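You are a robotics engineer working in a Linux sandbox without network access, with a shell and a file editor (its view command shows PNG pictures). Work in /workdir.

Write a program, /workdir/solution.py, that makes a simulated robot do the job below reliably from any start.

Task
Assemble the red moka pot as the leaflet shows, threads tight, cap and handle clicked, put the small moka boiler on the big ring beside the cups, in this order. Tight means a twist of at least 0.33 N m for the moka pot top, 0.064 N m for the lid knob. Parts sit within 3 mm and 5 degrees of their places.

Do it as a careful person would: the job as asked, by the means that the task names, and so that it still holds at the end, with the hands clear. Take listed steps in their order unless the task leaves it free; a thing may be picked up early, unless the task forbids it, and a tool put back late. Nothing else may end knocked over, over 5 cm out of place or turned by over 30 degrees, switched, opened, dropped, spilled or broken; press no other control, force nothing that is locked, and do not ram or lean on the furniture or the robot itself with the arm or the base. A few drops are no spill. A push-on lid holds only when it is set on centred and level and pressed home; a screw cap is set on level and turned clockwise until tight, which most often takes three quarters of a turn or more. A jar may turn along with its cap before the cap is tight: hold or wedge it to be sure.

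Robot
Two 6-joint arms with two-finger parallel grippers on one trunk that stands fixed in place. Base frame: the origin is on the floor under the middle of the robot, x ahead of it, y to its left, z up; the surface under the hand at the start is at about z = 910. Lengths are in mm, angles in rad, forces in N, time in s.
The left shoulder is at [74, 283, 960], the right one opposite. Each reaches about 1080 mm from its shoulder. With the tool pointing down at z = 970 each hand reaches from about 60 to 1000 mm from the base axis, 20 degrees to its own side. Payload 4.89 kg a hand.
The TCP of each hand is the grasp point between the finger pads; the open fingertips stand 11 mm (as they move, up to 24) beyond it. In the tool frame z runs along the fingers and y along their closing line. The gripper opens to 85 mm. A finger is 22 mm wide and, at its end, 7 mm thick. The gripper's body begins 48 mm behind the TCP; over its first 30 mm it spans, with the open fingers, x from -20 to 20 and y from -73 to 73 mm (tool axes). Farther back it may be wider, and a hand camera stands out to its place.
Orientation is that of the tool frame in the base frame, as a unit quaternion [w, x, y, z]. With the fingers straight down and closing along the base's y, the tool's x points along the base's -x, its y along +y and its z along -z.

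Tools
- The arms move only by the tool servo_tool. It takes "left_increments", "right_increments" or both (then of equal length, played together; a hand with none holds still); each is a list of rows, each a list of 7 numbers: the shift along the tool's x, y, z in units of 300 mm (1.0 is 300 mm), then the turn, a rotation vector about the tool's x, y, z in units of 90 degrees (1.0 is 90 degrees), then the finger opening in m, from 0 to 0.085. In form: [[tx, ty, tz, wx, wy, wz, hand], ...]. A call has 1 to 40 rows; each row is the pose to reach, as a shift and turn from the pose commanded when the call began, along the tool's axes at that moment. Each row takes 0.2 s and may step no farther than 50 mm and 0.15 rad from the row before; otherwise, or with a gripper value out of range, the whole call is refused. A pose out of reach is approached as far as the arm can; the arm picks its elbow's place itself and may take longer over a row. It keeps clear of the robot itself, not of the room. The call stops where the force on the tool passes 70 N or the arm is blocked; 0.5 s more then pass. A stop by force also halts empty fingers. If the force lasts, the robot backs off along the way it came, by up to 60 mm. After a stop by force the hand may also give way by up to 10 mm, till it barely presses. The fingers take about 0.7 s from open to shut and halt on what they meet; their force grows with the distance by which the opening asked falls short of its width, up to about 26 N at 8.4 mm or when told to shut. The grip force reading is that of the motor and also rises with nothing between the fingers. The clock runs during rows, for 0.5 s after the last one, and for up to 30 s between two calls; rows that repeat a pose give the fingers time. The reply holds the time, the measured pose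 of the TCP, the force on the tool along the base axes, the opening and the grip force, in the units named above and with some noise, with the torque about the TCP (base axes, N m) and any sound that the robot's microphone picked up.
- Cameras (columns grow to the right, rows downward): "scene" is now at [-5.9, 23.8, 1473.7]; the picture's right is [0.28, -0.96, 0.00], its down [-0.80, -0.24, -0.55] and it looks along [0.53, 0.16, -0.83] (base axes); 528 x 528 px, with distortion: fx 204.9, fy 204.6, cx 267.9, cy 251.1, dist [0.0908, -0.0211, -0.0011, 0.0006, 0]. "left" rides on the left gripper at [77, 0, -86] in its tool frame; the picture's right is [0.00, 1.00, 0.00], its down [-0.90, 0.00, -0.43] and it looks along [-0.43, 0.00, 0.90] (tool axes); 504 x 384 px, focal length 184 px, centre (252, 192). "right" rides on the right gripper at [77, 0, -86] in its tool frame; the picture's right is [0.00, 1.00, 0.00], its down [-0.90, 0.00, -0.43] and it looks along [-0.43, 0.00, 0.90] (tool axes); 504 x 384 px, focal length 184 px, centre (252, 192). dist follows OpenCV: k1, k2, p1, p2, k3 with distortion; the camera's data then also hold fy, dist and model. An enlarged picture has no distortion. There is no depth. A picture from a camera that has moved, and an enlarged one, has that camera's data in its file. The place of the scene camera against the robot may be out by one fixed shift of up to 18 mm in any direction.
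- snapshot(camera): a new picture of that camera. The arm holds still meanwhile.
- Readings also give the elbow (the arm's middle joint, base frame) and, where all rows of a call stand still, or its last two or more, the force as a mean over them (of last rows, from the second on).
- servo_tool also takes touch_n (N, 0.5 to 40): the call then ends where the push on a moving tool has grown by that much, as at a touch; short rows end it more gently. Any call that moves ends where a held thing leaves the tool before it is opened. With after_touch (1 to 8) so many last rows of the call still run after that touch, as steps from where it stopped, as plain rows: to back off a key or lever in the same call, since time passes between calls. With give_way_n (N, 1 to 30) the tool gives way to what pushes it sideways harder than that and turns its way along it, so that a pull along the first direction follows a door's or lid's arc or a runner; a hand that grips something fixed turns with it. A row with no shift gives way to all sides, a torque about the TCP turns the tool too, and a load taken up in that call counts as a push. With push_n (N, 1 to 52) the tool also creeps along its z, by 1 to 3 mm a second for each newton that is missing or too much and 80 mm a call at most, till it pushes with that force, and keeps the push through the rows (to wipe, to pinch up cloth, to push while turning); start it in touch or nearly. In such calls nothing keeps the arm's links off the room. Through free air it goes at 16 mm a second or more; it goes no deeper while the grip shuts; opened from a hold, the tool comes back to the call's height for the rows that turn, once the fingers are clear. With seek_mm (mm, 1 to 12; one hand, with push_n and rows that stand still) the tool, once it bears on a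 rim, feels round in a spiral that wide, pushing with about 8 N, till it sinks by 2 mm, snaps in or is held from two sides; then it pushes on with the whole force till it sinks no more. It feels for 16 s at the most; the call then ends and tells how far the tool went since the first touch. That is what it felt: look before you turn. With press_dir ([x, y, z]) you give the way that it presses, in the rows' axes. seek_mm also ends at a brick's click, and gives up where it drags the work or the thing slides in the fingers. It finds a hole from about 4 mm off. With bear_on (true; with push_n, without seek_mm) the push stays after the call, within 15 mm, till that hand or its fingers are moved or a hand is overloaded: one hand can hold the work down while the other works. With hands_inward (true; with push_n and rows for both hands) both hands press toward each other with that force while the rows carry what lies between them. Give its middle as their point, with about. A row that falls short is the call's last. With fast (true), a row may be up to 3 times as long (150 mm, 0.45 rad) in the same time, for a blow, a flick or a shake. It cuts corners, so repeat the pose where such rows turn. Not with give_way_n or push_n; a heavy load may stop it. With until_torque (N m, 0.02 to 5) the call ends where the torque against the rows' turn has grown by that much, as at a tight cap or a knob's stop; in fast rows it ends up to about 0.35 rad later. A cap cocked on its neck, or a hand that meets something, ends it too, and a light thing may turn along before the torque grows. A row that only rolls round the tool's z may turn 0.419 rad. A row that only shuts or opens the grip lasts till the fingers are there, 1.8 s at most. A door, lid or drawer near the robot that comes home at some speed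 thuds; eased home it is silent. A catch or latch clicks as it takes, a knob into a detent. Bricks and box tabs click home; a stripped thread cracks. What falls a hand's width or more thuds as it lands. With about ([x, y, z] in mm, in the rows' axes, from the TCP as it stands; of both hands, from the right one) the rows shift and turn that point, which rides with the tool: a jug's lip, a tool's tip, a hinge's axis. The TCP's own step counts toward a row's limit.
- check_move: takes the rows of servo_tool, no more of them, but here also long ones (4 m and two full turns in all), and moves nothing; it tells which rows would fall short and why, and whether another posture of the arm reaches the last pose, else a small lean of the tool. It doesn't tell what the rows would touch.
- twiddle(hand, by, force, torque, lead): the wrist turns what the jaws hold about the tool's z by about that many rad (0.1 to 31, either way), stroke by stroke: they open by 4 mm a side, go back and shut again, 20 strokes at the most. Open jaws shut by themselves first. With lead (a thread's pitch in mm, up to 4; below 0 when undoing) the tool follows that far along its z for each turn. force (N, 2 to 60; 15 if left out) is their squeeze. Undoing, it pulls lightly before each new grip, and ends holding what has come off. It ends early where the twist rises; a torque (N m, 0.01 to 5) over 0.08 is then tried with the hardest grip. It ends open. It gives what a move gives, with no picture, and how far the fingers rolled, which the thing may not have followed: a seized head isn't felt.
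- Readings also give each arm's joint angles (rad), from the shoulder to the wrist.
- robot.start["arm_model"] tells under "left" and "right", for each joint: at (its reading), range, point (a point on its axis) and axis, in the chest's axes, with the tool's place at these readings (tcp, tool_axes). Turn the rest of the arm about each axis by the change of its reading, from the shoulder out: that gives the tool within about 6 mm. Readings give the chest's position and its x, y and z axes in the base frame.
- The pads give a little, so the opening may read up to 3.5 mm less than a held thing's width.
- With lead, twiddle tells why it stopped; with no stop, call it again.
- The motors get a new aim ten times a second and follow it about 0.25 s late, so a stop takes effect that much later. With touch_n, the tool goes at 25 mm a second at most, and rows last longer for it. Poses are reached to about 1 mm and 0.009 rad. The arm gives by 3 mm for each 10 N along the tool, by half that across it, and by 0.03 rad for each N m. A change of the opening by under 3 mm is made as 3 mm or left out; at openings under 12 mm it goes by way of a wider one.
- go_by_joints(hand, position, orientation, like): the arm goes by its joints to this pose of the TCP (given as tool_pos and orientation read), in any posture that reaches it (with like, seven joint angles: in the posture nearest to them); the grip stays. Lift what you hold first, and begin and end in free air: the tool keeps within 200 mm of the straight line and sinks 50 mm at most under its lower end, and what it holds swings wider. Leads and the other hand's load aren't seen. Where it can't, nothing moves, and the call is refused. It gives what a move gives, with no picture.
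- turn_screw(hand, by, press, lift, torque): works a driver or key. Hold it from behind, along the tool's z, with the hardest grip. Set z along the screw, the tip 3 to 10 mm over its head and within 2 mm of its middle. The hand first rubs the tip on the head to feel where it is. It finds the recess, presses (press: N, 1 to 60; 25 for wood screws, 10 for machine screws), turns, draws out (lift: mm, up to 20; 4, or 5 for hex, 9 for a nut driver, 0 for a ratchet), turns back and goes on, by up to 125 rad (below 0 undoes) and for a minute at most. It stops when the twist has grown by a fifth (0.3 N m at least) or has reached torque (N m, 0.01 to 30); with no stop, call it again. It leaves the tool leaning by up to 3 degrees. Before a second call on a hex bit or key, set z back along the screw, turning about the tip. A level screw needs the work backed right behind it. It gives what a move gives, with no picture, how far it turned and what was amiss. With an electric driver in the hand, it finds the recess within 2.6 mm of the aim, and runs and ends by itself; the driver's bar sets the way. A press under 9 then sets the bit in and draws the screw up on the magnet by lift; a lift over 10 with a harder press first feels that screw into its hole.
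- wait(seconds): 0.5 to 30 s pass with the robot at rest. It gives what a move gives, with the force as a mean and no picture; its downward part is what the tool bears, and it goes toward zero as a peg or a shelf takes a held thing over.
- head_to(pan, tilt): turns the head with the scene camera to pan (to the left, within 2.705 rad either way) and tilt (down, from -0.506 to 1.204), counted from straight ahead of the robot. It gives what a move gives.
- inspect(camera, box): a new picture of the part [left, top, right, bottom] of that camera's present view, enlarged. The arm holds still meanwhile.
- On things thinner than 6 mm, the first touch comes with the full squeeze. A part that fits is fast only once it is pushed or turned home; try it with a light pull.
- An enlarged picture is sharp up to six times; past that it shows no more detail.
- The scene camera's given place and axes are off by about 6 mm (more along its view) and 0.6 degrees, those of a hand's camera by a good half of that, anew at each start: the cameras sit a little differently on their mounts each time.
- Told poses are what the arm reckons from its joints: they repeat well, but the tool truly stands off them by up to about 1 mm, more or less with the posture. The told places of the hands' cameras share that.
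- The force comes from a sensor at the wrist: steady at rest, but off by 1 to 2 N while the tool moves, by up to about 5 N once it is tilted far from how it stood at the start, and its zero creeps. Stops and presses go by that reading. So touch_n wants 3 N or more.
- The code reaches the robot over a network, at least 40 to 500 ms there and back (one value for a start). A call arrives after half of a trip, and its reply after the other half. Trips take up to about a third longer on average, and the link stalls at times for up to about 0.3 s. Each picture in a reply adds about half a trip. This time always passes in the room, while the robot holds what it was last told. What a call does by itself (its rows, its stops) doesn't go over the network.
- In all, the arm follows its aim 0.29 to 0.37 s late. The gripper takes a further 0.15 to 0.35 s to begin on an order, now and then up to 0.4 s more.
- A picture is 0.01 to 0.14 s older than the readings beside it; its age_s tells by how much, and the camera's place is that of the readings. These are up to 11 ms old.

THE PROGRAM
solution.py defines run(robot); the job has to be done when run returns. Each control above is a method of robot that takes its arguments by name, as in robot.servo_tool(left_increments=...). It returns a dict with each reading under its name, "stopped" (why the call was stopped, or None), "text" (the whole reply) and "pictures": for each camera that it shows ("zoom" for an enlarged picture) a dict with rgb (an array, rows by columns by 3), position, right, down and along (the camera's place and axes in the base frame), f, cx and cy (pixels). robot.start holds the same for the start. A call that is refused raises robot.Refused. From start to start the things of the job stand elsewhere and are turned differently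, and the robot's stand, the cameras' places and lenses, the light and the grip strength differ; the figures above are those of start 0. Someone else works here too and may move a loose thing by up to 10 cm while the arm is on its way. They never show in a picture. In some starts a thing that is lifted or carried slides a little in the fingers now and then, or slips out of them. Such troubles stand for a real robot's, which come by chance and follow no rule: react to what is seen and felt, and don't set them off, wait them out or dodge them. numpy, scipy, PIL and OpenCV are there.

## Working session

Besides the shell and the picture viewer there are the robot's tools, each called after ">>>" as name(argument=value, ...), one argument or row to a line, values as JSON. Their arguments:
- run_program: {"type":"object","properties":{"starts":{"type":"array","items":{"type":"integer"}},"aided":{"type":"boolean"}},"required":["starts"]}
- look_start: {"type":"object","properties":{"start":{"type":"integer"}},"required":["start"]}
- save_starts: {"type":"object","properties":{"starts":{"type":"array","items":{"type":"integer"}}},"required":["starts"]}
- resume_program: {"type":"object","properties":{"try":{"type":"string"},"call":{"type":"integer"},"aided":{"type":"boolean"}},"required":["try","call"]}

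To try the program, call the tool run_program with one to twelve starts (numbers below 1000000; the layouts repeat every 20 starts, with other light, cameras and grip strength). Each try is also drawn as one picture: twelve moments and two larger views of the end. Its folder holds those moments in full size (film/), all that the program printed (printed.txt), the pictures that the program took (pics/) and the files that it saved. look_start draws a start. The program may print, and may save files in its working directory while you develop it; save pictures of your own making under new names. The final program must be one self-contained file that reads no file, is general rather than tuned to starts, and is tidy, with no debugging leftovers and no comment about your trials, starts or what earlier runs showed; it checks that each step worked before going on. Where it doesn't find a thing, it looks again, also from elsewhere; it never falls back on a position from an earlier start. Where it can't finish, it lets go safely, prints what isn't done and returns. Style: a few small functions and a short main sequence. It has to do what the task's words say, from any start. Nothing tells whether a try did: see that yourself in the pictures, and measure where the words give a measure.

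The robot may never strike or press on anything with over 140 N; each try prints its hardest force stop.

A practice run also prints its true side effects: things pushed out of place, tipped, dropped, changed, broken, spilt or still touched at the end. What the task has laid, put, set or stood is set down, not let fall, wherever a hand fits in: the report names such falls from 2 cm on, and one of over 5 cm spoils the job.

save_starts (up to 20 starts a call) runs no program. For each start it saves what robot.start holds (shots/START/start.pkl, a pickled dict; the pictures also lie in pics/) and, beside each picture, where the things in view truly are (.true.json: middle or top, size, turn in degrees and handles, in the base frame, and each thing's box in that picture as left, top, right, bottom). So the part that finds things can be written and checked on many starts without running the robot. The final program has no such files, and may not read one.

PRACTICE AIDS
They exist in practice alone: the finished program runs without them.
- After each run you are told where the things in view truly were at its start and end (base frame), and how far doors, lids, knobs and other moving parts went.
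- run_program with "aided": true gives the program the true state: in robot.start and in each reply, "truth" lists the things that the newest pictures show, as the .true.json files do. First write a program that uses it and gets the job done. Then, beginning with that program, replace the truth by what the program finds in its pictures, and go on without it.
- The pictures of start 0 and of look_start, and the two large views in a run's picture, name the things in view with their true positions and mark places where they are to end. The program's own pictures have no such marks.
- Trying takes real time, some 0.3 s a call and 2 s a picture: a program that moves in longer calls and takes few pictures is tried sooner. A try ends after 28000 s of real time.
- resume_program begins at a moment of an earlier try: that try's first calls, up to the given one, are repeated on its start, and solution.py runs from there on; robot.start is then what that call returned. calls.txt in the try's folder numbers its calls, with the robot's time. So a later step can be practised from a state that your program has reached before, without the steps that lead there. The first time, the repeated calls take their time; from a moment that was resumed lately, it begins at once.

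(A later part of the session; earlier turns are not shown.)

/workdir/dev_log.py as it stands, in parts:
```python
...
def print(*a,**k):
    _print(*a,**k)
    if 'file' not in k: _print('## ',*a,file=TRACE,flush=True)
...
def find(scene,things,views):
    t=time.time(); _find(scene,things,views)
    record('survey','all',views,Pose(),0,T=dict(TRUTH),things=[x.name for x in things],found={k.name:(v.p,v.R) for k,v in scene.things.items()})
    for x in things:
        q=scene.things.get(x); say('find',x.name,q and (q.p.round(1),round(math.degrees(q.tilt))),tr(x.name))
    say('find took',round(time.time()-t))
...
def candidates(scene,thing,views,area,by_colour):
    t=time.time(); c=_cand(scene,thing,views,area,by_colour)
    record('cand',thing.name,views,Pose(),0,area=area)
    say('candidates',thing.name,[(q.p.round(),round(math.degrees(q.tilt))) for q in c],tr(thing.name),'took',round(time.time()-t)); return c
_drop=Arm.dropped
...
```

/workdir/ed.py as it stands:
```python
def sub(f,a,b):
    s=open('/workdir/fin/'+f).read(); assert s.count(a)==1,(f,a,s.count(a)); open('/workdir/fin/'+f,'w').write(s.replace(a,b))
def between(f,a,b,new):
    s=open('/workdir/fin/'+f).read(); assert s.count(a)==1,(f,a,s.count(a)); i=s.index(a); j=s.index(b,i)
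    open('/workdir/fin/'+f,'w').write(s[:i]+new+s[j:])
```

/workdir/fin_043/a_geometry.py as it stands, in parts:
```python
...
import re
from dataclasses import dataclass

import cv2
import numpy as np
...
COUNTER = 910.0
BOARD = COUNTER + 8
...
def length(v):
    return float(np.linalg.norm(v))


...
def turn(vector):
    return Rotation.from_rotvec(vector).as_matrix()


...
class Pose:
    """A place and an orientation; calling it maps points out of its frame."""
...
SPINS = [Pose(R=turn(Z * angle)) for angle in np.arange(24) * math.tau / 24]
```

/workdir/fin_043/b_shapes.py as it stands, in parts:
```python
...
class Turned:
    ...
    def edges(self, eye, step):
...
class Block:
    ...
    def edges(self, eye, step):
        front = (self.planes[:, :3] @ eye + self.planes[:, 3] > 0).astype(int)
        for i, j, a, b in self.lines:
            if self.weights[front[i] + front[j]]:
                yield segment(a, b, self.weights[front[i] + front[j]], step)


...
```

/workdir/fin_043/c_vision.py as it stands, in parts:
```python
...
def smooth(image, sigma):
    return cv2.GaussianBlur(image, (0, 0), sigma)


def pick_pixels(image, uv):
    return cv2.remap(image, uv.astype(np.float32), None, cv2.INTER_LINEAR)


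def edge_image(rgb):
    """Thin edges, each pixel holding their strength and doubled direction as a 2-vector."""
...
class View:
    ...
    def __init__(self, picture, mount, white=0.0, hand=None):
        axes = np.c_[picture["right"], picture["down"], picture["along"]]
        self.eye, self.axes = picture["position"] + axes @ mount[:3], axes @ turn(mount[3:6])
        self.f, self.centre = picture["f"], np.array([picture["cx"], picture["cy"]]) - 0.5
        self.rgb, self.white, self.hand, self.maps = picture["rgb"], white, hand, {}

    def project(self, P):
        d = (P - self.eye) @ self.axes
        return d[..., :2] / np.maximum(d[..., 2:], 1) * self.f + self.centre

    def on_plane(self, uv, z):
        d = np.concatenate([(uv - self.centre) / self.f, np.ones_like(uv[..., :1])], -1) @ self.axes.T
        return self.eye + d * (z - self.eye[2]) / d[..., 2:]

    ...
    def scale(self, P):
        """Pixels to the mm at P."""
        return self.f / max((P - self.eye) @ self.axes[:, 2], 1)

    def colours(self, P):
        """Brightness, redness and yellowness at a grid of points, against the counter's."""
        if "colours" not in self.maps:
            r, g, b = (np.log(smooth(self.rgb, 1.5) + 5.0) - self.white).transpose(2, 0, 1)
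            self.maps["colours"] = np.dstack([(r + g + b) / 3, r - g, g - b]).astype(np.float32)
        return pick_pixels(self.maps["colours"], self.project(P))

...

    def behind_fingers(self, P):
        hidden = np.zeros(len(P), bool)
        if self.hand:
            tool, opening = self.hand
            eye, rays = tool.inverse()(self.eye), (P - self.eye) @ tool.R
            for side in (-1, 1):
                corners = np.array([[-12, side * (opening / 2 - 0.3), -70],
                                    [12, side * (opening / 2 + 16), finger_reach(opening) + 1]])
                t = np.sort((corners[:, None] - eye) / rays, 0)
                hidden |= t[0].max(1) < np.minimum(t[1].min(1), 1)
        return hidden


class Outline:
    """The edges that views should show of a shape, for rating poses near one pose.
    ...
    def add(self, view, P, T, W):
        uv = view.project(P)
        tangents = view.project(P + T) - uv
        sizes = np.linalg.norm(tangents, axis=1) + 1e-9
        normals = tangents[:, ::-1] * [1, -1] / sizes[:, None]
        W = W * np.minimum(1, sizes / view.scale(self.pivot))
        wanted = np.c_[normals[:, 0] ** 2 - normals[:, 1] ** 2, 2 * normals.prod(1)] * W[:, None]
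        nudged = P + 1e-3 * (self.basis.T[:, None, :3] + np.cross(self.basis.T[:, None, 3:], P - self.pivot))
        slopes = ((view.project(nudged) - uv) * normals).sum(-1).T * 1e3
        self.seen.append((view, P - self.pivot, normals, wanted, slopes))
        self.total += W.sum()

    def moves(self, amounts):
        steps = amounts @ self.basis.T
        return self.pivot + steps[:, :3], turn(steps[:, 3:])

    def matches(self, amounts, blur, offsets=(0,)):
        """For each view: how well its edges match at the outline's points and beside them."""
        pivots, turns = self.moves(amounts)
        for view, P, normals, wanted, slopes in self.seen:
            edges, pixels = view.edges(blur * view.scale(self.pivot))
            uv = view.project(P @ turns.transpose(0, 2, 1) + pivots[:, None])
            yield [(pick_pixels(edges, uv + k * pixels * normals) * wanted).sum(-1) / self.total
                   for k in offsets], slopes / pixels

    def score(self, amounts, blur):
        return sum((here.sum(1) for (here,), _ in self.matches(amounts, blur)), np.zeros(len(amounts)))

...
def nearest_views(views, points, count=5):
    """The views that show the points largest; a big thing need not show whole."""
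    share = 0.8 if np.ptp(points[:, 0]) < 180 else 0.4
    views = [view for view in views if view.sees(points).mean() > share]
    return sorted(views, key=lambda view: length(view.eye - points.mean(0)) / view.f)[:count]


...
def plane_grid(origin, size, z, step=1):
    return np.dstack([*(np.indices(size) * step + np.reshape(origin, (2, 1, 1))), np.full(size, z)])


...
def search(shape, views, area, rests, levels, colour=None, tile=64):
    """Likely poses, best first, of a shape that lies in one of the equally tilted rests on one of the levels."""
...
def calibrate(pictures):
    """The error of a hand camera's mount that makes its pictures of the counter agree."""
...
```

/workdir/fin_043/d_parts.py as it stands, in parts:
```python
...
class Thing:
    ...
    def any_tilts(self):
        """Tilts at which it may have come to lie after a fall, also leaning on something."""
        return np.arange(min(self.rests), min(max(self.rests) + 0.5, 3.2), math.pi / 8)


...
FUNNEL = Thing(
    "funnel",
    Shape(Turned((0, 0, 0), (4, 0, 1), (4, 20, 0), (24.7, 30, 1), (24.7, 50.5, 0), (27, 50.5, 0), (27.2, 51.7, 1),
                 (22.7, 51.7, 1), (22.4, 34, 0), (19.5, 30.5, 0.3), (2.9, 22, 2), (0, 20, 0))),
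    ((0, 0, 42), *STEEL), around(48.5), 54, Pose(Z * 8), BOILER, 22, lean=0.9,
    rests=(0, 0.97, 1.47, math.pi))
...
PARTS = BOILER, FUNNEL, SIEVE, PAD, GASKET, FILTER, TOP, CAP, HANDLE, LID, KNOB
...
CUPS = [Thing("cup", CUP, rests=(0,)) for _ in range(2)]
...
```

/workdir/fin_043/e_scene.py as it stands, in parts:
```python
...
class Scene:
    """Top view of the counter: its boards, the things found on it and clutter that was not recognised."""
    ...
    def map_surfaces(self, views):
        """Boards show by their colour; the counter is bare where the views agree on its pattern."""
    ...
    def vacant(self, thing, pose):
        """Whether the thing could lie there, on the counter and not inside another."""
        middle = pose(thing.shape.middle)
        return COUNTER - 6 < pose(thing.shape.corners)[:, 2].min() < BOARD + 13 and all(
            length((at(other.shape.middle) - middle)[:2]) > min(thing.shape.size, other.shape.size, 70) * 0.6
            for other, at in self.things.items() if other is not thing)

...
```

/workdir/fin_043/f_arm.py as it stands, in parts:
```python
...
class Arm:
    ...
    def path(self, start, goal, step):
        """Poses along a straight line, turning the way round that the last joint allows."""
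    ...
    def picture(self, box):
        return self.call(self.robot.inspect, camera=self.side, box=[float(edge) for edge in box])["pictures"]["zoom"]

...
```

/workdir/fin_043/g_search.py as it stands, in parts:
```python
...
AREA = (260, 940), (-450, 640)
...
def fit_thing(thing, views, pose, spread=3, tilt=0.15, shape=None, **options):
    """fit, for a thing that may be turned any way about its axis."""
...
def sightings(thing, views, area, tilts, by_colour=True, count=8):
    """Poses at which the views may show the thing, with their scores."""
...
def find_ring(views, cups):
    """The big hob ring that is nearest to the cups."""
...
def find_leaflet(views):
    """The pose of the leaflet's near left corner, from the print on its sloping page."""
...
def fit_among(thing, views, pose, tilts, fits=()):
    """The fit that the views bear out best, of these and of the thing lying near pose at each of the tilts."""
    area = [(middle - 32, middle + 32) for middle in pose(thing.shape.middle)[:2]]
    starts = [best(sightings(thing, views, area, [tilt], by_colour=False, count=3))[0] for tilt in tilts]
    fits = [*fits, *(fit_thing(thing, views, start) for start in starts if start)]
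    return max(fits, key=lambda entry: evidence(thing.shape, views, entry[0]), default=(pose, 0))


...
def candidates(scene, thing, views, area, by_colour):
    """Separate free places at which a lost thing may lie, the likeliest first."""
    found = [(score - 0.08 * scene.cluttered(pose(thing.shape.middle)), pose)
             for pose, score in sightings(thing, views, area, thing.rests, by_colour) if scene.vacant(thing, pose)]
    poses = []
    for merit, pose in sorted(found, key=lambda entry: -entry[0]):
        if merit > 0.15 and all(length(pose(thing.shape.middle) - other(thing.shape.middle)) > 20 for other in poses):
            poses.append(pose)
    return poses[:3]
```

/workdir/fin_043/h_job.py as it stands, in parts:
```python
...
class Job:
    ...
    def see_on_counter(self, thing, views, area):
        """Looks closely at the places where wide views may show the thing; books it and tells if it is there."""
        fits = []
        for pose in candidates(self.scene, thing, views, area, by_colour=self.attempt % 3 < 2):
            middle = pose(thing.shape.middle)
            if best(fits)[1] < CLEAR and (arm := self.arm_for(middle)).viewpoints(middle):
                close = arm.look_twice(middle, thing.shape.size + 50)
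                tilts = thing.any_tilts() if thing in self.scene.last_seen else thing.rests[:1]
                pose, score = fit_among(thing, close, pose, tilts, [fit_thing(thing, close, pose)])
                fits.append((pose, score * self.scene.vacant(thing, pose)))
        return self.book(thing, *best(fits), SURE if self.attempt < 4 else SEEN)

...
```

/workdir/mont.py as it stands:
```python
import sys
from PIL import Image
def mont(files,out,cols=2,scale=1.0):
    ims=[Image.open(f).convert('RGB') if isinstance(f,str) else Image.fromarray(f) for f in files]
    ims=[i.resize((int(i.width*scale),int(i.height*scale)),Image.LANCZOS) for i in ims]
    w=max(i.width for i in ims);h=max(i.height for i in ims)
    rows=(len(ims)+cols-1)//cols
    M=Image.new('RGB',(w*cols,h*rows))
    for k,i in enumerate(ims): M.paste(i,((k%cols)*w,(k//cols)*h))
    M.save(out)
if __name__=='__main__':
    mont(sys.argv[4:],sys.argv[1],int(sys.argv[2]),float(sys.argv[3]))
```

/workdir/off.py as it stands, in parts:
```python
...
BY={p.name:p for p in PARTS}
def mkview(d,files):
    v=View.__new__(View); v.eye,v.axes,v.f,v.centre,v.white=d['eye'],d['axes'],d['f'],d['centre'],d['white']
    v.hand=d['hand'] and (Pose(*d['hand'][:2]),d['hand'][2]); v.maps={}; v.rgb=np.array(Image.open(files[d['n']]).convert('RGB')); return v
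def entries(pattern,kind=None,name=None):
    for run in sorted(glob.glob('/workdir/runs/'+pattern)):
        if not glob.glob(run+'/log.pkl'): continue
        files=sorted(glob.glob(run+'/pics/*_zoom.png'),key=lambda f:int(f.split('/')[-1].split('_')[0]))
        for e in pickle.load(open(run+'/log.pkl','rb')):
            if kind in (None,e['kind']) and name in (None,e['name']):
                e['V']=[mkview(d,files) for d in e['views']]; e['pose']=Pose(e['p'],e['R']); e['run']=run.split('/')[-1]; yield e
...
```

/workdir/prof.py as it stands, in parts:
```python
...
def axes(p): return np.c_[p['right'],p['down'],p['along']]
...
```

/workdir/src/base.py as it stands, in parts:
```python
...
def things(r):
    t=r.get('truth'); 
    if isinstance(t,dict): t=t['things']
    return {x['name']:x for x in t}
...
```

```bash
cd /workdir && grep -v "^[0-9]" runs/043_start24/trace.txt | cut -c1-200 | head -70; grep -h "find funnel" runs/*_start4/trace.txt
```

```text
##  fake {'handle': 0.85, 'coffee pad': 0.25, 'cap': 0.65}
  # find boiler (array([472.7,  24.7, 909.4]), 1) true [472.0, 23.0] foot 910.0 tilt 0 yaw -25.0
  # find funnel None true [578.0, 391.0] foot 901.0 tilt 56 yaw 104.0
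  # find sieve (array([359.4,   7. , 909.7]), 7) true [360.0, 8.0] foot 909.5 tilt 0 yaw 163.0
  # find coffee pad (array([554.7, 271.8, 917.5]), 0) true [555.0, 271.0] foot 917.5 tilt 0 yaw 51.0
  # find gasket (array([425.8, 286.6, 925.6]), 1) true [427.0, 286.0] foot 926.0 tilt 0 yaw -85.0
  # find filter disc (array([434.1, 187.3, 925.7]), 0) true [435.0, 187.0] foot 925.5 tilt 0 yaw -85.0
  # find top (array([487.1, -91.7, 914.9]), 10) true [485.0, -86.0] foot 914.5 tilt 10 yaw -169.0
  # find cap None true [323.0, -109.0] foot 912.0 tilt 90 yaw -82.0
  # find handle (array([ 395.6, -190.1,  926.3]), 90) true [383.0, -201.0] foot 896.5 tilt 90 yaw -92.0
  # find lid (array([ 587. , -247.9,  912.8]), 5) true [587.0, -249.0] foot 912.0 tilt 5 yaw 155.0
  # find knob (array([374. , -63.8, 910.4]), 2) true [376.0, -64.0] foot 909.5 tilt 0 yaw -12.0
  # find cup (array([650.6, -25.6, 910.6]), 3) 
  # find cup (array([750.9, -39.7, 911.7]), 2) 
  # find took 215
  # > see_on_counter funnel   real 320 cpu 98
  # candidates funnel [(array([ 852., -241.,  911.]), 57), (array([ 714., -245.,  929.]), 81)] true [578.0, 391.0] foot 901.0 tilt 56 yaw 104.0 took 114
  # see_on_counter funnel 0.14 at [ 851.9 -244.5  910.5] d [-0.3 -3.2 -0.4] rot [-0.9  2.1  1.7] tilt 58.7 yaw 88 true [578.0, 391.0] foot 901.0 tilt 56 yaw 104.0
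  # <genexpr> funnel 0.04 at [ 858.8 -227.2  911.3] d [ 0.6 -2.   1. ] rot [-4.2 -1.6  0.2] tilt 5.9 yaw 0 true [578.0, 391.0] foot 901.0 tilt 56 yaw 104.0
  # see_on_counter funnel 0.11 at [ 714.  -243.   934.7] d [-0.4  1.5  5.9] rot [-7.2 -3.8  0.4] tilt 89.1 yaw -152 true [578.0, 391.0] foot 901.0 tilt 56 yaw 104.0
  # <genexpr> funnel 0.06 at [ 723.9 -207.6  915.7] d [ 0.3  1.5 -1.3] rot [ 1.  -1.3  0.4] tilt 15.1 yaw -0 true [578.0, 391.0] foot 901.0 tilt 56 yaw 104.0
  # > see_on_counter cap   real 456 cpu 200
  # candidates cap [(array([ 329., -107.,  919.]), 83)] true [323.0, -109.0] foot 912.0 tilt 90 yaw -82.0 took 2
  # see_on_counter cap 0.52 at [ 329.9 -107.2  919.3] d [1.2 0.  0.3] rot [ 1.1 -7.4 -0.8] tilt 90.4 yaw -82 true [323.0, -109.0] foot 912.0 tilt 90 yaw -82.0
  # <genexpr> cap 0.13 at [ 324.6 -108.7  907. ] d [ 0.7  0.4 -2.4] rot [-10.5  -4.3  -0.2] tilt 31.1 yaw 3 true [323.0, -109.0] foot 912.0 tilt 90 yaw -82.0
  # > install funnel real 464 cpu 203
  # > look_for funnel real 464 cpu 203
  # > see_on_counter funnel   real 513 cpu 204
  # candidates funnel [(array([ 849., -254.,  918.]), 60), (array([ 716., -243.,  928.]), 81), (array([ 639., -184.,  934.]), 87)] true [578.0, 391.0] foot 901.0 tilt 56 yaw 104.0 took 112
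  # see_on_counter funnel 0.15 at [ 848.5 -251.9  915.5] d [-0.1  2.5 -2.3] rot [ 2.4 -1.2 -4. ] tilt 58.7 yaw 89 true [578.0, 391.0] foot 901.0 tilt 56 yaw 104.0
  # <genexpr> funnel 0.05 at [ 861.9 -260.5  904.9] d [ 1.1  0.7 -0.7] rot [ 0.7 -0.8 -0.1] tilt 8.7 yaw 0 true [578.0, 391.0] foot 901.0 tilt 56 yaw 104.0
  # see_on_counter funnel 0.11 at [ 714.  -242.7  933.8] d [-1.6  0.8  5.6] rot [-7.7 -4.1  1.1] tilt 90.0 yaw -152 true [578.0, 391.0] foot 901.0 tilt 56 yaw 104.0
  # <genexpr> funnel 0.06 at [ 724.5 -207.4  915.4] d [-2.5  0.3 -0.3] rot [ 0.3  2.9 -0.8] tilt 15.2 yaw -1 true [578.0, 391.0] foot 901.0 tilt 56 yaw 104.0
  # see_on_counter funnel 0.38 at [ 640.7 -184.8  928.8] d [ 1.4 -1.  -5.2] rot [-0.  -1.3 -0.1] tilt 88.7 yaw -90 true [578.0, 391.0] foot 901.0 tilt 56 yaw 104.0
  # <genexpr> funnel 0.06 at [ 627.  -185.7  910.4] d [ 0.1 -0.2  0. ] rot [-0.1 -0.3  0. ] tilt 9.8 yaw 0 true [578.0, 391.0] foot 901.0 tilt 56 yaw 104.0
##  Trouble: the funnel is not to be seen
  # > install funnel real 651 cpu 311
  # > look_for funnel real 651 cpu 311
  # > see_on_counter funnel   real 697 cpu 312
  # candidates funnel [(array([ 689., -274.,  929.]), 82), (array([ 715., -457.,  932.]), 82), (array([ 685., -292.,  935.]), 92)] true [578.0, 391.0] foot 901.0 tilt 56 yaw 104.0 took 106
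  # see_on_counter funnel 0.13 at [ 688.2 -266.7  939.3] d [-0.6  7.  10. ] rot [ -4.7 -12.4   6.3] tilt 95.1 yaw -108 true [578.0, 391.0] foot 901.0 tilt 56 yaw 104.0
  # <genexpr> funnel 0.05 at [ 648.8 -279.4  906.7] d [-3.4 -0.5  0.2] rot [-0.8  3.8  0.4] tilt 15.7 yaw 0 true [578.0, 391.0] foot 901.0 tilt 56 yaw 104.0
  # see_on_counter funnel 0.05 at [ 710.9 -456.7  932.3] d [-3.6 -0.2  0.2] rot [-2.8  1.2 -8.1] tilt 85.2 yaw 168 true [578.0, 391.0] foot 901.0 tilt 56 yaw 104.0
  # <genexpr> funnel 0.04 at [ 727.8 -426.3  918.2] d [-1.8 -2.3 -2.9] rot [-2.6  5.4 -1.1] tilt 10.5 yaw -0 true [578.0, 391.0] foot 901.0 tilt 56 yaw 104.0
  # see_on_counter funnel 0.10 at [ 684.9 -288.8  928.8] d [ 0.3  2.8 -6. ] rot [ 0.1  2.  -0.5] tilt 89.9 yaw -92 true [578.0, 391.0] foot 901.0 tilt 56 yaw 104.0
  # <genexpr> funnel 0.04 at [ 654.4 -290.5  911.3] d [-0.3 -0.6 -0.5] rot [-0.9  0.3  0.1] tilt 8.1 yaw 1 true [578.0, 391.0] foot 901.0 tilt 56 yaw 104.0
##  Trouble: the funnel is not to be seen
  # > install funnel real 828 cpu 409
  # > look_for funnel real 828 cpu 409
##  abort too many surveys
##  real 828 cpu 409
  # find funnel None true [578.0, 391.0] foot 901.0 tilt 56 yaw 104.0
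```

```bash
cd /workdir && ls -d runs/*_start4; grep -v "^[0-9]" runs/038_start4/trace.txt | cut -c1-200 | sed -n 14,30p; grep -h "# find .* None" runs/03[6-9]*/trace.txt runs/04*/trace.txt | cut -c1-120
```

```text
runs/029_start4
runs/038_start4
  # find took 192
  # > see_on_counter funnel   real 310 cpu 128
  # candidates funnel [(array([560., 378., 914.]), 58), (array([ 852., -247.,  917.]), 59), (array([ 717., -244.,  929.]), 81)] true [578.0, 391.0] foot 901.0 tilt 56 yaw 104.0 took 145
  # fit_anyhow funnel 0.46 at [560.8 379.6 913.2] d [ 0.4  1.4 -0.6] rot [ 1.4 -1.4 -0.5] tilt 55.6 yaw 128 true [578.0, 391.0] foot 901.0 tilt 56 yaw 104.0
  # > see_on_counter cap   real 471 cpu 271
  # candidates cap [(array([ 331., -107.,  919.]), 87)] true [323.0, -109.0] foot 912.0 tilt 90 yaw -82.0 took 2
  # fit_anyhow cap 0.44 at [ 332.  -106.7  919.3] d [0.8 0.2 0.1] rot [ 0.5 -3.4  0.1] tilt 90.6 yaw -81 true [323.0, -109.0] foot 912.0 tilt 90 yaw -82.0
  # fit_anyhow cap 0.44 at [ 332.  -106.7  919.3] d [0.8 0.2 0.1] rot [ 0.5 -3.4  0.1] tilt 90.6 yaw -81 true [323.0, -109.0] foot 912.0 tilt 90 yaw -82.0
  # fit_anyhow cap 0.44 at [ 332.  -106.7  919.3] d [0. 0. 0.] rot [ 0.  -0.1 -0. ] tilt 90.6 yaw -81 true [323.0, -109.0] foot 912.0 tilt 90 yaw -82.0
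  # > install funnel real 481 cpu 275
  # > measure_seat funnel left real 482 cpu 275
  # fit_anyhow boiler 0.59 at [473.5  25.2 910.2] d [-0.7  0.1 -0.4] rot [0.6 0.1 0. ] tilt 0.1 yaw 0 true [472.0, 23.0] foot 910.0 tilt 0 yaw -25.0
  # measure_seat boiler 0.58 at [473.4  25.3 910.2] d [-0.1  0.1  0. ] rot [0. 0. 0.] tilt 0.0 yaw 0 true [472.0, 23.0] foot 910.0 tilt 0 yaw -25.0
  # > take funnel  left  real 489 cpu 275
  # fit_anyhow funnel 0.60 at [560.5 379.7 912.3] d [-0.3  0.1 -0.9] rot [ 0.2 -0.2 -0.1] tilt 55.3 yaw 128 true [578.0, 391.0] foot 901.0 tilt 56 yaw 104.0
  # locate funnel 0.56 at [560.6 379.7 912.3] d [ 0.1  0.1 -0. ] rot [ 0. -0.  0.] tilt 55.3 yaw 128 true [578.0, 391.0] foot 901.0 tilt 56 yaw 104.0
  # check_hold funnel 0.55 at [559.9 379.7 927.6] d [ 0.   0.4 -0.1] rot [ 0.1 -0.1 -0.2] tilt 55.1 yaw 128 true [577.0, 391.0] foot 917.0 tilt 56 yaw 105.0
  # find funnel None true [500.0, 79.0] foot 934.0 tilt 27 yaw 87.0
  # find funnel None true [500.0, 79.0] foot 934.0 tilt 27 yaw 87.0
  # find funnel None true [500.0, 79.0] foot 934.0 tilt 27 yaw 87.0
  # find filter disc None true [587.0, 30.0] foot 909.5 tilt 0 yaw -90.0
  # find funnel None true [578.0, 391.0] foot 901.0 tilt 56 yaw 104.0
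  # find cap None true [323.0, -109.0] foot 912.0 tilt 90 yaw -82.0
  # find cup None 
  # find cup None 
  # find cup None 
  # find cup None 
  # find cup None 
  # find funnel None true [578.0, 391.0] foot 901.0 tilt 56 yaw 104.0
  # find cap None true [323.0, -109.0] foot 912.0 tilt 90 yaw -82.0
```

```bash
cd /workdir && export OMP_NUM_THREADS=1 OPENBLAS_NUM_THREADS=1 && cat > t_f.py <<'EOF'
from off import *
ims=[]
for run in ['043_start24','038_start4']:
  e=next(entries(run,'cand','funnel'))
  c=np.array(e['truth']['centre'],float)
  V=nearest_views(e['V'],c+FUNNEL.shape.corners-FUNNEL.shape.middle,4)
  for v in V:
    u=v.project(c).astype(int); im=cv2.copyMakeBorder(v.rgb,80,80,80,80,0)[u[1]:u[1]+160,u[0]:u[0]+160]
    ims.append(cv2.resize(im,None,fx=2.5,fy=2.5))
    print(run,v.eye.round(),v.colours(np.array([[c+Z*k for k in (-5,0,5)]]))[0].round(2).tolist())
mont(ims,'pics/m.png',4,1)
EOF
python3 t_f.py
```

```text
043_start24 [ 585.  313. 1189.] [[0.28999999165534973, 0.0, -0.10000000149011612], [0.20999999344348907, -0.0, -0.09000000357627869], [0.14000000059604645, -0.0, -0.07000000029802322]]
043_start24 [ 581.  299. 1261.] [[0.4000000059604645, -0.0, -0.10999999940395355], [0.33000001311302185, -0.0, -0.10000000149011612], [0.25, 0.0, -0.09000000357627869]]
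043_start24 [ 375.  299. 1203.] [[-0.3799999952316284, -0.0, -0.029999999329447746], [-0.699999988079071, 0.019999999552965164, 0.05000000074505806], [-0.6499999761581421, 0.019999999552965164, 0.05999999865889549]]
043_start24 [ 575.  343. 1329.] [[0.029999999329447746, -0.009999999776482582, -0.07999999821186066], [-0.009999999776482582, -0.0, -0.07000000029802322], [-0.03999999910593033, -0.0, -0.05999999865889549]]
038_start4 [ 579.  312. 1186.] [[0.1599999964237213, 0.009999999776482582, -0.05000000074505806], [0.12999999523162842, 0.009999999776482582, -0.05000000074505806], [0.07000000029802322, 0.009999999776482582, -0.03999999910593033]]
038_start4 [ 583.  295. 1257.] [[0.14000000059604645, 0.009999999776482582, -0.05999999865889549], [0.11999999731779099, 0.019999999552965164, -0.07000000029802322], [0.07999999821186066, 0.009999999776482582, -0.05000000074505806]]
038_start4 [ 379.  296. 1202.] [[-0.09000000357627869, 0.009999999776482582, -0.05999999865889549], [-0.5699999928474426, 0.03999999910593033, 0.05000000074505806], [-0.5699999928474426, 0.029999999329447746, 0.07999999821186066]]
038_start4 [ 580.  346. 1326.] [[-0.11999999731779099, 0.019999999552965164, -0.029999999329447746], [-0.14000000059604645, 0.019999999552965164, -0.019999999552965164], [-0.15000000596046448, 0.019999999552965164, -0.009999999776482582]]
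```

View /workdir/pics/m.png

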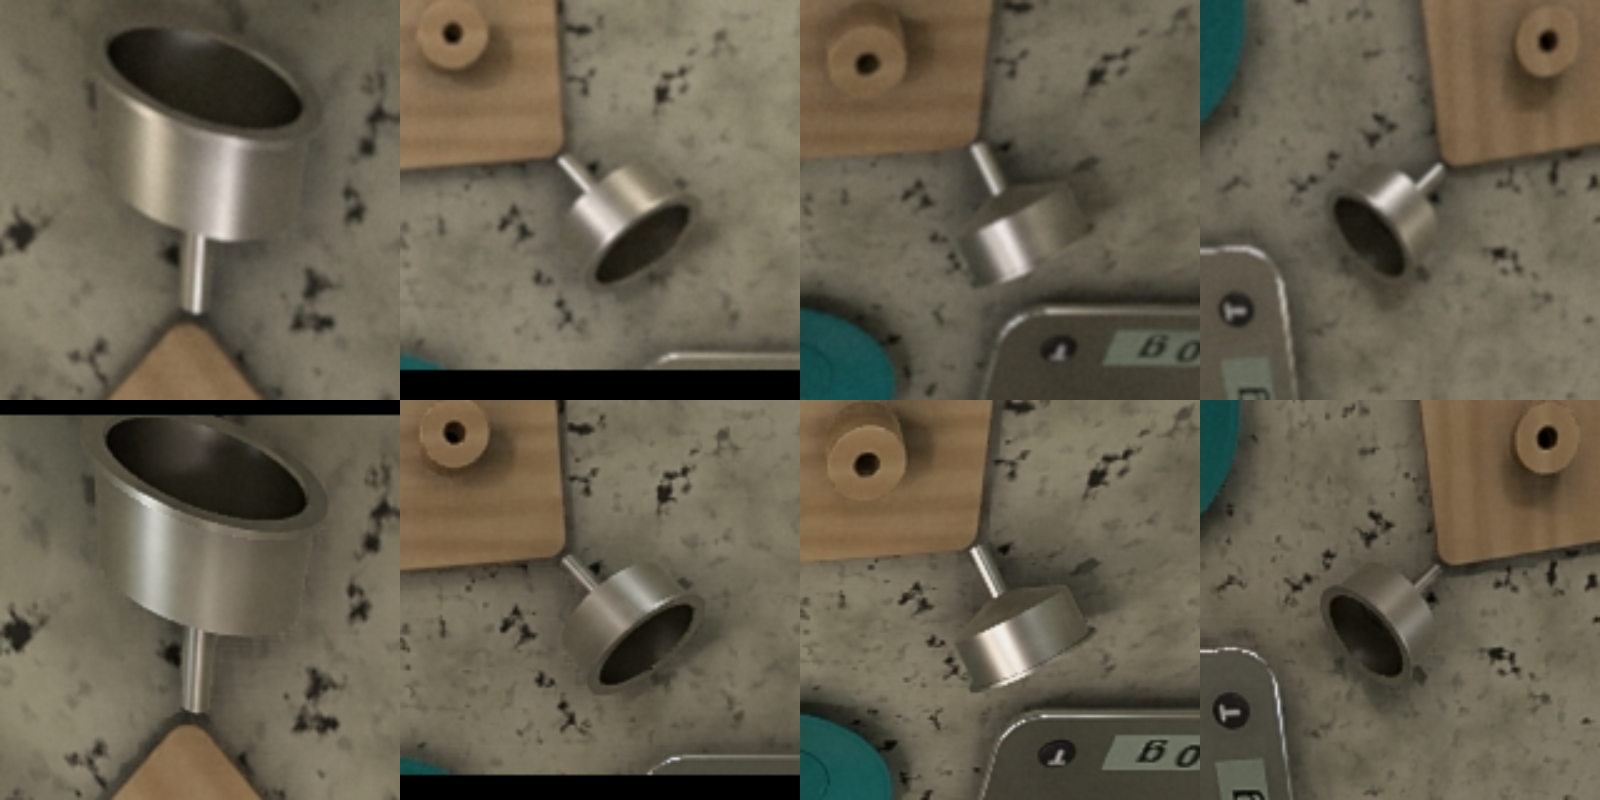

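```bash
cd /workdir && export OMP_NUM_THREADS=1 OPENBLAS_NUM_THREADS=1 && cat > t_f.py <<'EOF'
from off import *
import time
for run in ['043_start24','038_start4']:
  e=next(entries(run,'cand','funnel'))
  c=np.array(e['truth']['centre'],float); th=FUNNEL; V=e['V']
  rests=[s.R@turn(X*0.97) for s in SPINS]; t=time.time()
  P=list(itertools.islice(search(th.shape,V,AREA,rests,(COUNTER+1,BOARD),th.colour),60)); print(run,time.time()-t)
  for k,q in enumerate(P):
    near=nearest_views(V,q(th.shape.corners),4); s0=Outline(th.shape,near,q,count=24).score(np.zeros((1,3)),2.2)[0]
    d=length((q(th.shape.middle)-c)[:2])
    if k<12 or d<30:
        f,s=fit_thing(th,nearest_views(V,q(th.shape.corners)),q,blur=2,fine=0.5,starts=8)
        print(k,q(th.shape.middle).round(),len(near),round(s0,2),round(s,2),round(d),round(math.degrees(f.tilt)))
  print(time.time()-t)
EOF
python3 t_f.py
```

```text
043_start24 48.20574235916138
0 [457.  27. 936.] 4 0.47 0.24 383 43
1 [457.  24. 936.] 4 0.46 0.31 387 19
2 [458.  35. 936.] 4 0.45 0.25 376 42
3 [486.  17. 936.] 4 0.4 0.17 385 52
4 [ 873. -244.  929.] 2 0.41 0.25 700 57
5 [487.  21. 936.] 4 0.4 0.19 381 54
6 [ 873. -229.  929.] 2 0.28 0.22 686 56
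7 [774. -33. 936.] 4 0.35 0.24 467 29
8 [487.  24. 936.] 4 0.37 0.21 378 47
9 [775. -37. 936.] 4 0.35 0.24 471 31
10 [775. -40. 936.] 4 0.35 0.25 474 27
11 [578. 389. 929.] 4 0.4 0.37 2 58
13 [577. 391. 929.] 4 0.37 0.37 1 58
49.40321636199951
038_start4 44.10473871231079
0 [578. 393. 929.] 4 0.45 0.4 2 58
1 [ 873. -244.  929.] 2 0.41 0.23 700 59
2 [ 877. -225.  929.] 2 0.28 0.22 684 55
3 [462.  35. 936.] 4 0.4 0.23 375 40
4 [461.  25. 936.] 4 0.39 0.27 385 23
5 [461.  31. 936.] 4 0.39 0.25 378 27
6 [577. 391. 929.] 4 0.36 0.4 1 58
7 [490.  17. 936.] 4 0.35 0.15 384 54
8 [ 817. -288.  929.] 4 0.35 0.17 720 66
9 [ 817. -297.  929.] 4 0.29 0.25 728 61
10 [487.  21. 936.] 4 0.34 0.17 381 56
11 [ 873. -260.  929.] 2 0.34 0.28 715 59
48 [573. 405. 929.] 4 0.28 0.39 14 57
45.12622904777527
```

```bash
cd /workdir && export OMP_NUM_THREADS=1 OPENBLAS_NUM_THREADS=1 && cat > /tmp/e.py <<'EOF'
import sys; sys.path.insert(0,'/workdir')
from ed import *
sub('g_search.py','''             for pose, score in sightings(thing, views, area, thing.rests, by_colour) if scene.vacant(thing, pose)]''','''             for pose, score in sightings(thing, views, area, thing.rests, by_colour, 30) if scene.vacant(thing, pose)]''')
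sub('h_job.py','''                tilts = thing.any_tilts() if thing in self.scene.last_seen else thing.rests[:1]
                pose, score = fit_among(thing, close, pose, tilts, [fit_thing(thing, close, pose)])
''','''                pose, score = fit_among(thing, close, pose, thing.any_tilts(), [fit_thing(thing, close, pose)])
''')
EOF
python3 /tmp/e.py; cat > t_c.py <<'EOF'
from off import *
import time
for run in sys.argv[1:]:
  seen=set(); found={}; views=None
  for e in entries(run):
    if e['kind']=='survey':
        sc=Scene(); sc.map_surfaces(e['V']); F=e['found']; seen=set()
    if e['kind']!='cand' or e['name'] not in BY or not e['truth']: continue
    th=BY[e['name']]; t=e['truth']; c=np.array(t['centre'])
    wide=e['area'][0][1]-e['area'][0][0]>400
    if (e['name'],wide,tuple(c)) in seen: continue
    seen.add((e['name'],wide,tuple(c)))
    k=PARTS.index(th)
    sc.things={BY.get(n,CUPS[0]):Pose(*v) for n,v in F.items() if n!=e['name'] and n!='leaflet' and (n not in BY or n=='boiler' or PARTS.index(BY[n])>k or wide and e['call']<120)}
    t0=time.time(); C=candidates(sc,th,e['V'],e['area'],True)
    print(e['run'],e['name'],'wide' if wide else 'near',[(round(length((q(th.shape.middle)-c)[:2])),round(math.degrees(q.tilt))) for q in C],'true',t['tilt'],round(time.time()-t0),flush=True)
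EOF
(python3 t_c.py '043_*' > /tmp/c1.txt 2>&1 &) ; timeout 570 python3 t_c.py '042_*' > /tmp/c2.txt 2>&1; cat /tmp/c1.txt /tmp/c2.txt
```

```text
043_start24 funnel wide [(1, 58), (711, 60), (420, 24)] true 56 110
043_start24 cap wide [(2, 83)] true 90 3
043_start28 gasket near [(1, 1)] true 0 3
043_start28 cap near [(0, 2)] true 0 1
043_start28 lid near [(1, 2), (57, 160), (60, 162)] true 0 7
043_start30 cap near [] true 94 1
043_start30 cap wide [] true 94 2
043_start32 funnel near [(1, 0), (110, 82), (130, 91)] true 0 16
043_start32 top near [(4, 88)] true 89 43
042_start21 sieve near [(168, 77), (155, 77), (2, 5)] true 0 7
042_start21 coffee pad near [(0, 13)] true 0 1
042_start21 lid near [(1, 152), (80, 162)] true 155 6
042_start22 sieve near [(249, 105), (170, 162), (4, 99)] true 66 7
042_start22 sieve wide [(553, 89), (358, 97), (414, 92)] true 66 46
042_start23 coffee pad near [(0, 2)] true 0 1
042_start23 filter disc near [(1, 21)] true 21 2
042_start23 knob near [(1, 4), (64, 74), (92, 173)] true 3 6
042_start25 cap near [] true 86 1
042_start25 cap wide [] true 86 2
042_start26 filter disc near [(1, 1), (257, 164), (210, 23)] true 180 3
042_start27 filter disc near [(1, 1), (156, 3)] true 0 2
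042_start27 filter disc near [(1, 2)] true 0 2
042_start49 top near [(4, 87), (26, 97)] true 89 43
042_start54 sieve near [(1, 173), (102, 98), (207, 93)] true 42 6
042_start54 sieve wide [(519, 103), (702, 93), (417, 154)] true 42 41
```

```bash
cd /workdir && cat > /tmp/e.py <<'EOF'
import sys; sys.path.insert(0,'/workdir')
from ed import *
sub('g_search.py','    return poses[:3]','    return poses')
sub('h_job.py','''        for pose in candidates(self.scene, thing, views, area, by_colour=self.attempt % 3 < 2):''','''        for pose in candidates(self.scene, thing, views, area, by_colour=self.attempt % 3 < 2)[:4 + self.attempt]:''')
EOF
python3 /tmp/e.py; sed -i "s/round(math.degrees(q.tilt))) for q in c\]/round(math.degrees(q.tilt))) for q in c[:5]]/" dev_log.py; ./mk2.sh dev_log.py; df -h /workdir | tail -1
```

```text
/dev/vda        252G  4.0G   78G   5% /
```

>>> run_program(
  starts=[100,101,102,103,104,105,106,107,108,109,110,111],
  aided=true,
)

```text
start 100: the simulator could not run this start; take another

start 101: the simulator could not run this start; take another

start 102: the simulator could not run this start; take another

start 103: the simulator could not run this start; take another

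start 104: the simulator could not run this start; take another

start 105: the simulator could not run this start; take another

start 106: the simulator could not run this start; take another

start 107: the simulator could not run this start; take another

start 108: the simulator could not run this start; take another

start 109: the simulator could not run this start; take another

start 110: the simulator could not run this start; take another

start 111: the simulator could not run this start; take another
```

```bash
cd /workdir; free -m; ps aux --sort=-%mem | head -8 | cut -c1-200; ls -d runs/044* 2>/dev/null; ls runs/044_start100 2>/dev/null; wc solution.py
```

```text
               total        used        free      shared  buff/cache   available
Mem:            3984         313        3730          13         131        3671
Swap:              0           0           0
USER       PID %CPU %MEM    VSZ   RSS TTY      STAT START   TIME COMMAND
root         1  0.4  0.3  66684 14204 ?        S<Ll 06:09   2:33 /process_api --firecracker-init --addr 0.0.0.0:2024 --max-ws-buffer-size 32768 --block-local-connections --log-vsock-port 5002 --contro
agent    16952  0.0  0.1   7112  4228 ?        R    15:12   0:00 ps aux --sort=-%mem
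agent    16954  0.0  0.0   7696  3432 ?        S    15:12   0:00 cut -c1-200
agent    16953  0.0  0.0   7696  3344 ?        S    15:12   0:00 head -8
agent      448  0.0  0.0   6068  3288 ?        Ss   06:09   0:00 bash /dev/fd/3
agent    16947  0.0  0.0   6068  3280 ?        S    15:12   0:00 bash /dev/fd/3
runs/044_start100
runs/044_start101
runs/044_start102
runs/044_start103
runs/044_start104
runs/044_start105
runs/044_start106
runs/044_start107
runs/044_start108
runs/044_start109
runs/044_start110
runs/044_start111
pics
printed.txt
solution.py
trace.txt
 1736 10411 87693 solution.py
```

```bash
cd /workdir && for s in 100 101 105 111; do echo == $s; cat runs/044_start$s/printed.txt; tail -2 runs/044_start$s/trace.txt | cut -c1-200; ls runs/044_start$s/pics | wc -l; ls -la --time-style=full-iso runs/044_start$s | tail -3; done
```

```text
== 100
51 88.0 l 9  [479.6, -130.0, 1229.4] F [-0.6, 0.8, -0.3] T [-0.09, -0.06, 0.0] g 85.0 0.1 J6 0.726 
52 inspect left 23
54
-rw-r--r--   1 agent agent     0 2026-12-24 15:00:13.948532798 +0000 printed.txt
-rw-r--r--   1 agent agent 87693 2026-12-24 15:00:13.641771843 +0000 solution.py
-rw-r--r--   1 agent agent  3221 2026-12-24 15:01:54.969949548 +0000 trace.txt
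== 101
51 79.9 l 9  [479.6, -129.6, 1229.9] F [-0.7, 0.1, -0.2] T [0.02, -0.13, 0.02] g 85.1 0.1 J6 0.723 
52 inspect left 23
54
-rw-r--r--   1 agent agent     0 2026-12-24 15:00:17.589953921 +0000 printed.txt
-rw-r--r--   1 agent agent 87693 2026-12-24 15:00:17.259415035 +0000 solution.py
-rw-r--r--   1 agent agent  3207 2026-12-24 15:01:54.545949567 +0000 trace.txt
== 105
51 80.1 l 9  [480.0, -130.2, 1229.4] F [0.1, 0.1, 0.1] T [-0.02, 0.02, 0.0] g 85.2 0.0 J6 0.724 
52 inspect left 23
54
-rw-r--r--   1 agent agent     0 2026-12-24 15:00:16.089953988 +0000 printed.txt
-rw-r--r--   1 agent agent 87693 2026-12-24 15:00:15.783729774 +0000 solution.py
-rw-r--r--   1 agent agent  3210 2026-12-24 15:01:56.793949466 +0000 trace.txt
== 111
51 78.5 l 9  [479.6, -130.2, 1230.2] F [-0.6, -0.2, -0.3] T [0.03, -0.07, 0.0] g 85.2 0.0 J6 0.724 
52 inspect left 23
54
-rw-r--r--   1 agent agent     0 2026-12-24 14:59:45.661955355 +0000 printed.txt
-rw-r--r--   1 agent agent 87693 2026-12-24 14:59:45.346416832 +0000 solution.py
-rw-r--r--   1 agent agent  3228 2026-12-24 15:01:03.333951867 +0000 trace.txt
```

```bash
cd /workdir && export OMP_NUM_THREADS=1 OPENBLAS_NUM_THREADS=1 && cat > t_prof.py <<'EOF'
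from off import *
import time,resource,cProfile,pstats
e=next(entries(sys.argv[1],'survey')); V=e['V']
def T(name,f):
    t=time.process_time(); r=f(); print(name,round(time.process_time()-t,1),resource.getrusage(0).ru_maxrss//1024,'MB',flush=True); return r
print(V[0].rgb.shape)
pics=[dict(rgb=v.rgb,position=v.eye,right=v.axes[:,0],down=v.axes[:,1],along=v.axes[:,2],f=v.f,cx=v.centre[0]+.5,cy=v.centre[1]+.5) for v in V]
T('cal',lambda:calibrate(pics[:12]))
sc=Scene(); T('map',lambda:sc.map_surfaces(V)); T('leaf',lambda:find_leaflet(V))
T('edges',lambda:[v.edges(1) for v in V])
for th in [*PARTS,CUPS[0]]: T(th.name,lambda:find(sc,[th],V))
T('ring',lambda:find_ring(V,[sc.things[CUPS[0]]]))
print([len(v.maps) for v in V])
p=cProfile.Profile(); p.enable(); list(sightings(FUNNEL,V,((400,800),(100,500)),[0.97])); p.disable(); pstats.Stats(p).sort_stats('cumtime').print_stats(18)
EOF
python3 t_prof.py 043_start24 | cut -c1-150
```

```text
(384, 504, 3)
cal 4.8 326 MB
map 4.4 326 MB
leaf 1.7 326 MB
edges 0.7 326 MB
boiler 2.2 391 MB
funnel 2.4 399 MB
sieve 2.2 405 MB
coffee pad 0.3 405 MB
gasket 1.3 405 MB
filter disc 2.4 408 MB
top 9.9 410 MB
cap 0.3 410 MB
handle 36.2 413 MB
lid 1.8 413 MB
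knob 1.4 414 MB
cup 2.3 414 MB
ring 0.6 414 MB
[6, 6, 7, 7, 8, 8, 7, 7, 7, 7, 7, 7, 5, 7, 6, 7, 6, 7, 8, 8, 7, 7, 7, 7]
         5076518 function calls in 13.796 seconds

   Ordered by: cumulative time
   List reduced from 166 to 18 due to restriction <18>

   ncalls  tottime  percall  cumtime  percall filename:lineno(function)
        9    0.000    0.000   13.795    1.533 <string>:1043(sightings)
        9    0.030    0.003   13.322    1.480 <string>:395(search)
     6573    2.070    0.000    7.284    0.001 <string>:311(matches)
     1160    0.003    0.000    7.235    0.006 <string>:320(score)
     1168    0.011    0.000    7.231    0.006 {built-in method builtins.sum}
     5403    0.012    0.000    7.219    0.001 <string>:321(<genexpr>)
     1128    0.076    0.000    6.269    0.006 <string>:285(__init__)
     4095    0.747    0.000    5.190    0.001 <string>:176(outline)
    47733    0.104    0.000    3.301    0.000 <string>:178(<genexpr>)
    47733    0.462    0.000    3.028    0.000 <string>:119(edges)
    23128    2.820    0.000    2.820    0.000 <string>:233(project)
    52757    1.748    0.000    1.748    0.000 {method 'reduce' of 'numpy.ufunc' objects}
    23713    0.020    0.000    1.674    0.000 {method 'sum' of 'numpy.ndarray' objects}
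     7304    0.014    0.000    0.916    0.000 <string>:199(pick_pixels)
     7304    0.830    0.000    0.830    0.000 {remap}
```

```bash
cd /workdir && export OMP_NUM_THREADS=1 OPENBLAS_NUM_THREADS=1 && cat > /tmp/e.py <<'EOF'
import sys; sys.path.insert(0,'/workdir')
from ed import *
sub('a_geometry.py','from dataclasses import dataclass\n','from dataclasses import dataclass\nfrom functools import cached_property, lru_cache\n')
sub('c_vision.py','self.rgb, self.white, self.hand, self.maps = picture["rgb"], white, hand, {}','self.rgb, self.white, self.hand = picture["rgb"], white, hand')
between('c_vision.py','''    def project(self, P):''','''    def on_plane(''','''    def project(self, P):
        lens = self.axes * (self.f, self.f, 1) + np.outer(self.axes[:, 2], [*self.centre, 0])
        u, v, depth = ((P.reshape(-1, 3) - self.eye.astype(P.dtype)) @ lens.astype(P.dtype)).T
        depth = np.maximum(depth, 1e-3)
        return np.stack([u / depth, v / depth], -1).reshape(*P.shape[:-1], 2)

''')
between('c_vision.py','''    def colours(self, P):''','''    def behind_fingers(''','''    @lru_cache(maxsize=12)
    def colour_image(self):
        r, g, b = (np.log(smooth(self.rgb, 1.5) + 5.0) - self.white).transpose(2, 0, 1)
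        return np.dstack([(r + g + b) / 3, r - g, g - b]).astype(np.float32)

    def colours(self, P):
        """Brightness, redness and yellowness at a grid of points, against the counter's."""
        return pick_pixels(self.colour_image(), self.project(P))

    @cached_property
    def thin_edges(self):
        return edge_image(self.rgb)

    @lru_cache(maxsize=30)
    def edges(self, blur):
        """The edge image, spread by blur pixels."""
        edges = smooth(self.thin_edges, blur) * np.float32(math.hypot(blur, 0.4) * 2.5)
        return edges / np.maximum(1, np.hypot(edges[..., :1], edges[..., 1:]))

''')
between('c_vision.py','''        pivots, turns = self.moves(amounts)
        for view, P''','''    def score(''','''        pivots, turns = (array.astype(np.float32) for array in self.moves(amounts))
        for view, P, normals, wanted, slopes in self.seen:
            pixels = 1.4 ** round(math.log(max(blur * view.scale(self.pivot), 0.75), 1.4))
            uv = view.project((turns.reshape(-1, 3) @ P.T).reshape(len(turns), 3, -1).swapaxes(1, 2) + pivots[:, None])
            found = (pick_pixels(view.edges(pixels), uv + k * pixels * normals) * wanted for k in offsets)
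            yield [(pair[..., 0] + pair[..., 1]) / self.total for pair in found], slopes / pixels

''')
sub('c_vision.py','self.seen.append((view, P - self.pivot, normals, wanted, slopes))','self.seen.append((view, *map(np.float32, (P - self.pivot, normals, wanted, slopes))))')
sub('c_vision.py','''    return np.dstack([*(np.indices(size) * step + np.reshape(origin, (2, 1, 1))), np.full(size, z)])''','''    return np.dstack([*(np.indices(size) * step + np.reshape(origin, (2, 1, 1))), np.full(size, z)]).astype(np.float32)''')
EOF
python3 /tmp/e.py; sed -i 's/; v.maps={}//' off.py; sed -i 's/v.edges(1) for/v.thin_edges for/; /len(v.maps)/d' t_prof.py; grep -n "project(" fin/*.py | cut -c1-170; python3 t_prof.py 043_start24 | cut -c1-150
```

```text
fin/c_vision.py:48:    def project(self, P):
fin/c_vision.py:59:        uv = self.project(P)
fin/c_vision.py:73:        return pick_pixels(self.colour_image(), self.project(P))
fin/c_vision.py:115:        uv = view.project(P)
fin/c_vision.py:116:        tangents = view.project(P + T) - uv
fin/c_vision.py:122:        slopes = ((view.project(nudged) - uv) * normals).sum(-1).T * 1e3
fin/c_vision.py:135:            uv = view.project((turns.reshape(-1, 3) @ P.T).reshape(len(turns), 3, -1).swapaxes(1, 2) + pivots[:, None])
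fin/c_vision.py:246:    rgb = cv2.remap(view.rgb, view.project(grid).astype(np.float32), None, cv2.INTER_CUBIC).astype(np.float32)
fin/c_vision.py:285:            pairs.append((i, j, views[i].project(places[:, 0]), views[j].project(places[:, 1])))
(384, 504, 3)
cal 3.9 282 MB
map 3.4 282 MB
leaf 1.5 282 MB
edges 0.6 282 MB
boiler 2.6 282 MB
funnel 2.8 282 MB
sieve 2.7 282 MB
coffee pad 1.2 282 MB
gasket 2.1 282 MB
filter disc 2.6 282 MB
top 10.5 282 MB
cap 1.1 282 MB
handle 36.9 282 MB
lid 2.5 282 MB
knob 2.5 282 MB
cup 1.9 282 MB
ring 0.7 282 MB
         5519510 function calls in 10.729 seconds

   Ordered by: cumulative time
   List reduced from 182 to 18 due to restriction <18>

   ncalls  tottime  percall  cumtime  percall filename:lineno(function)
        9    0.000    0.000   10.729    1.192 <string>:1048(sightings)
        9    0.029    0.003   10.231    1.137 <string>:400(search)
     1128    0.080    0.000    6.673    0.006 <string>:290(__init__)
     4095    0.763    0.000    5.228    0.001 <string>:177(outline)
     6573    0.559    0.000    3.694    0.001 <string>:316(matches)
     1160    0.003    0.000    3.639    0.003 <string>:325(score)
     1168    0.010    0.000    3.634    0.003 {built-in method builtins.sum}
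     5403    0.009    0.000    3.624    0.001 <string>:326(<genexpr>)
    47733    0.106    0.000    3.303    0.000 <string>:179(<genexpr>)
    47733    0.456    0.000    3.025    0.000 <string>:120(edges)
    23128    1.352    0.000    2.258    0.000 <string>:234(project)
    12334    0.251    0.000    1.303    0.000 <string>:322(<genexpr>)
     4095    0.209    0.000    1.027    0.000 <string>:300(add)
     7304    0.012    0.000    0.900    0.000 <string>:200(pick_pixels)
     7304    0.845    0.000    0.845    0.000 {remap}
    24570    0.159    0.000    0.734    0.000 <string>:57(circle)
```

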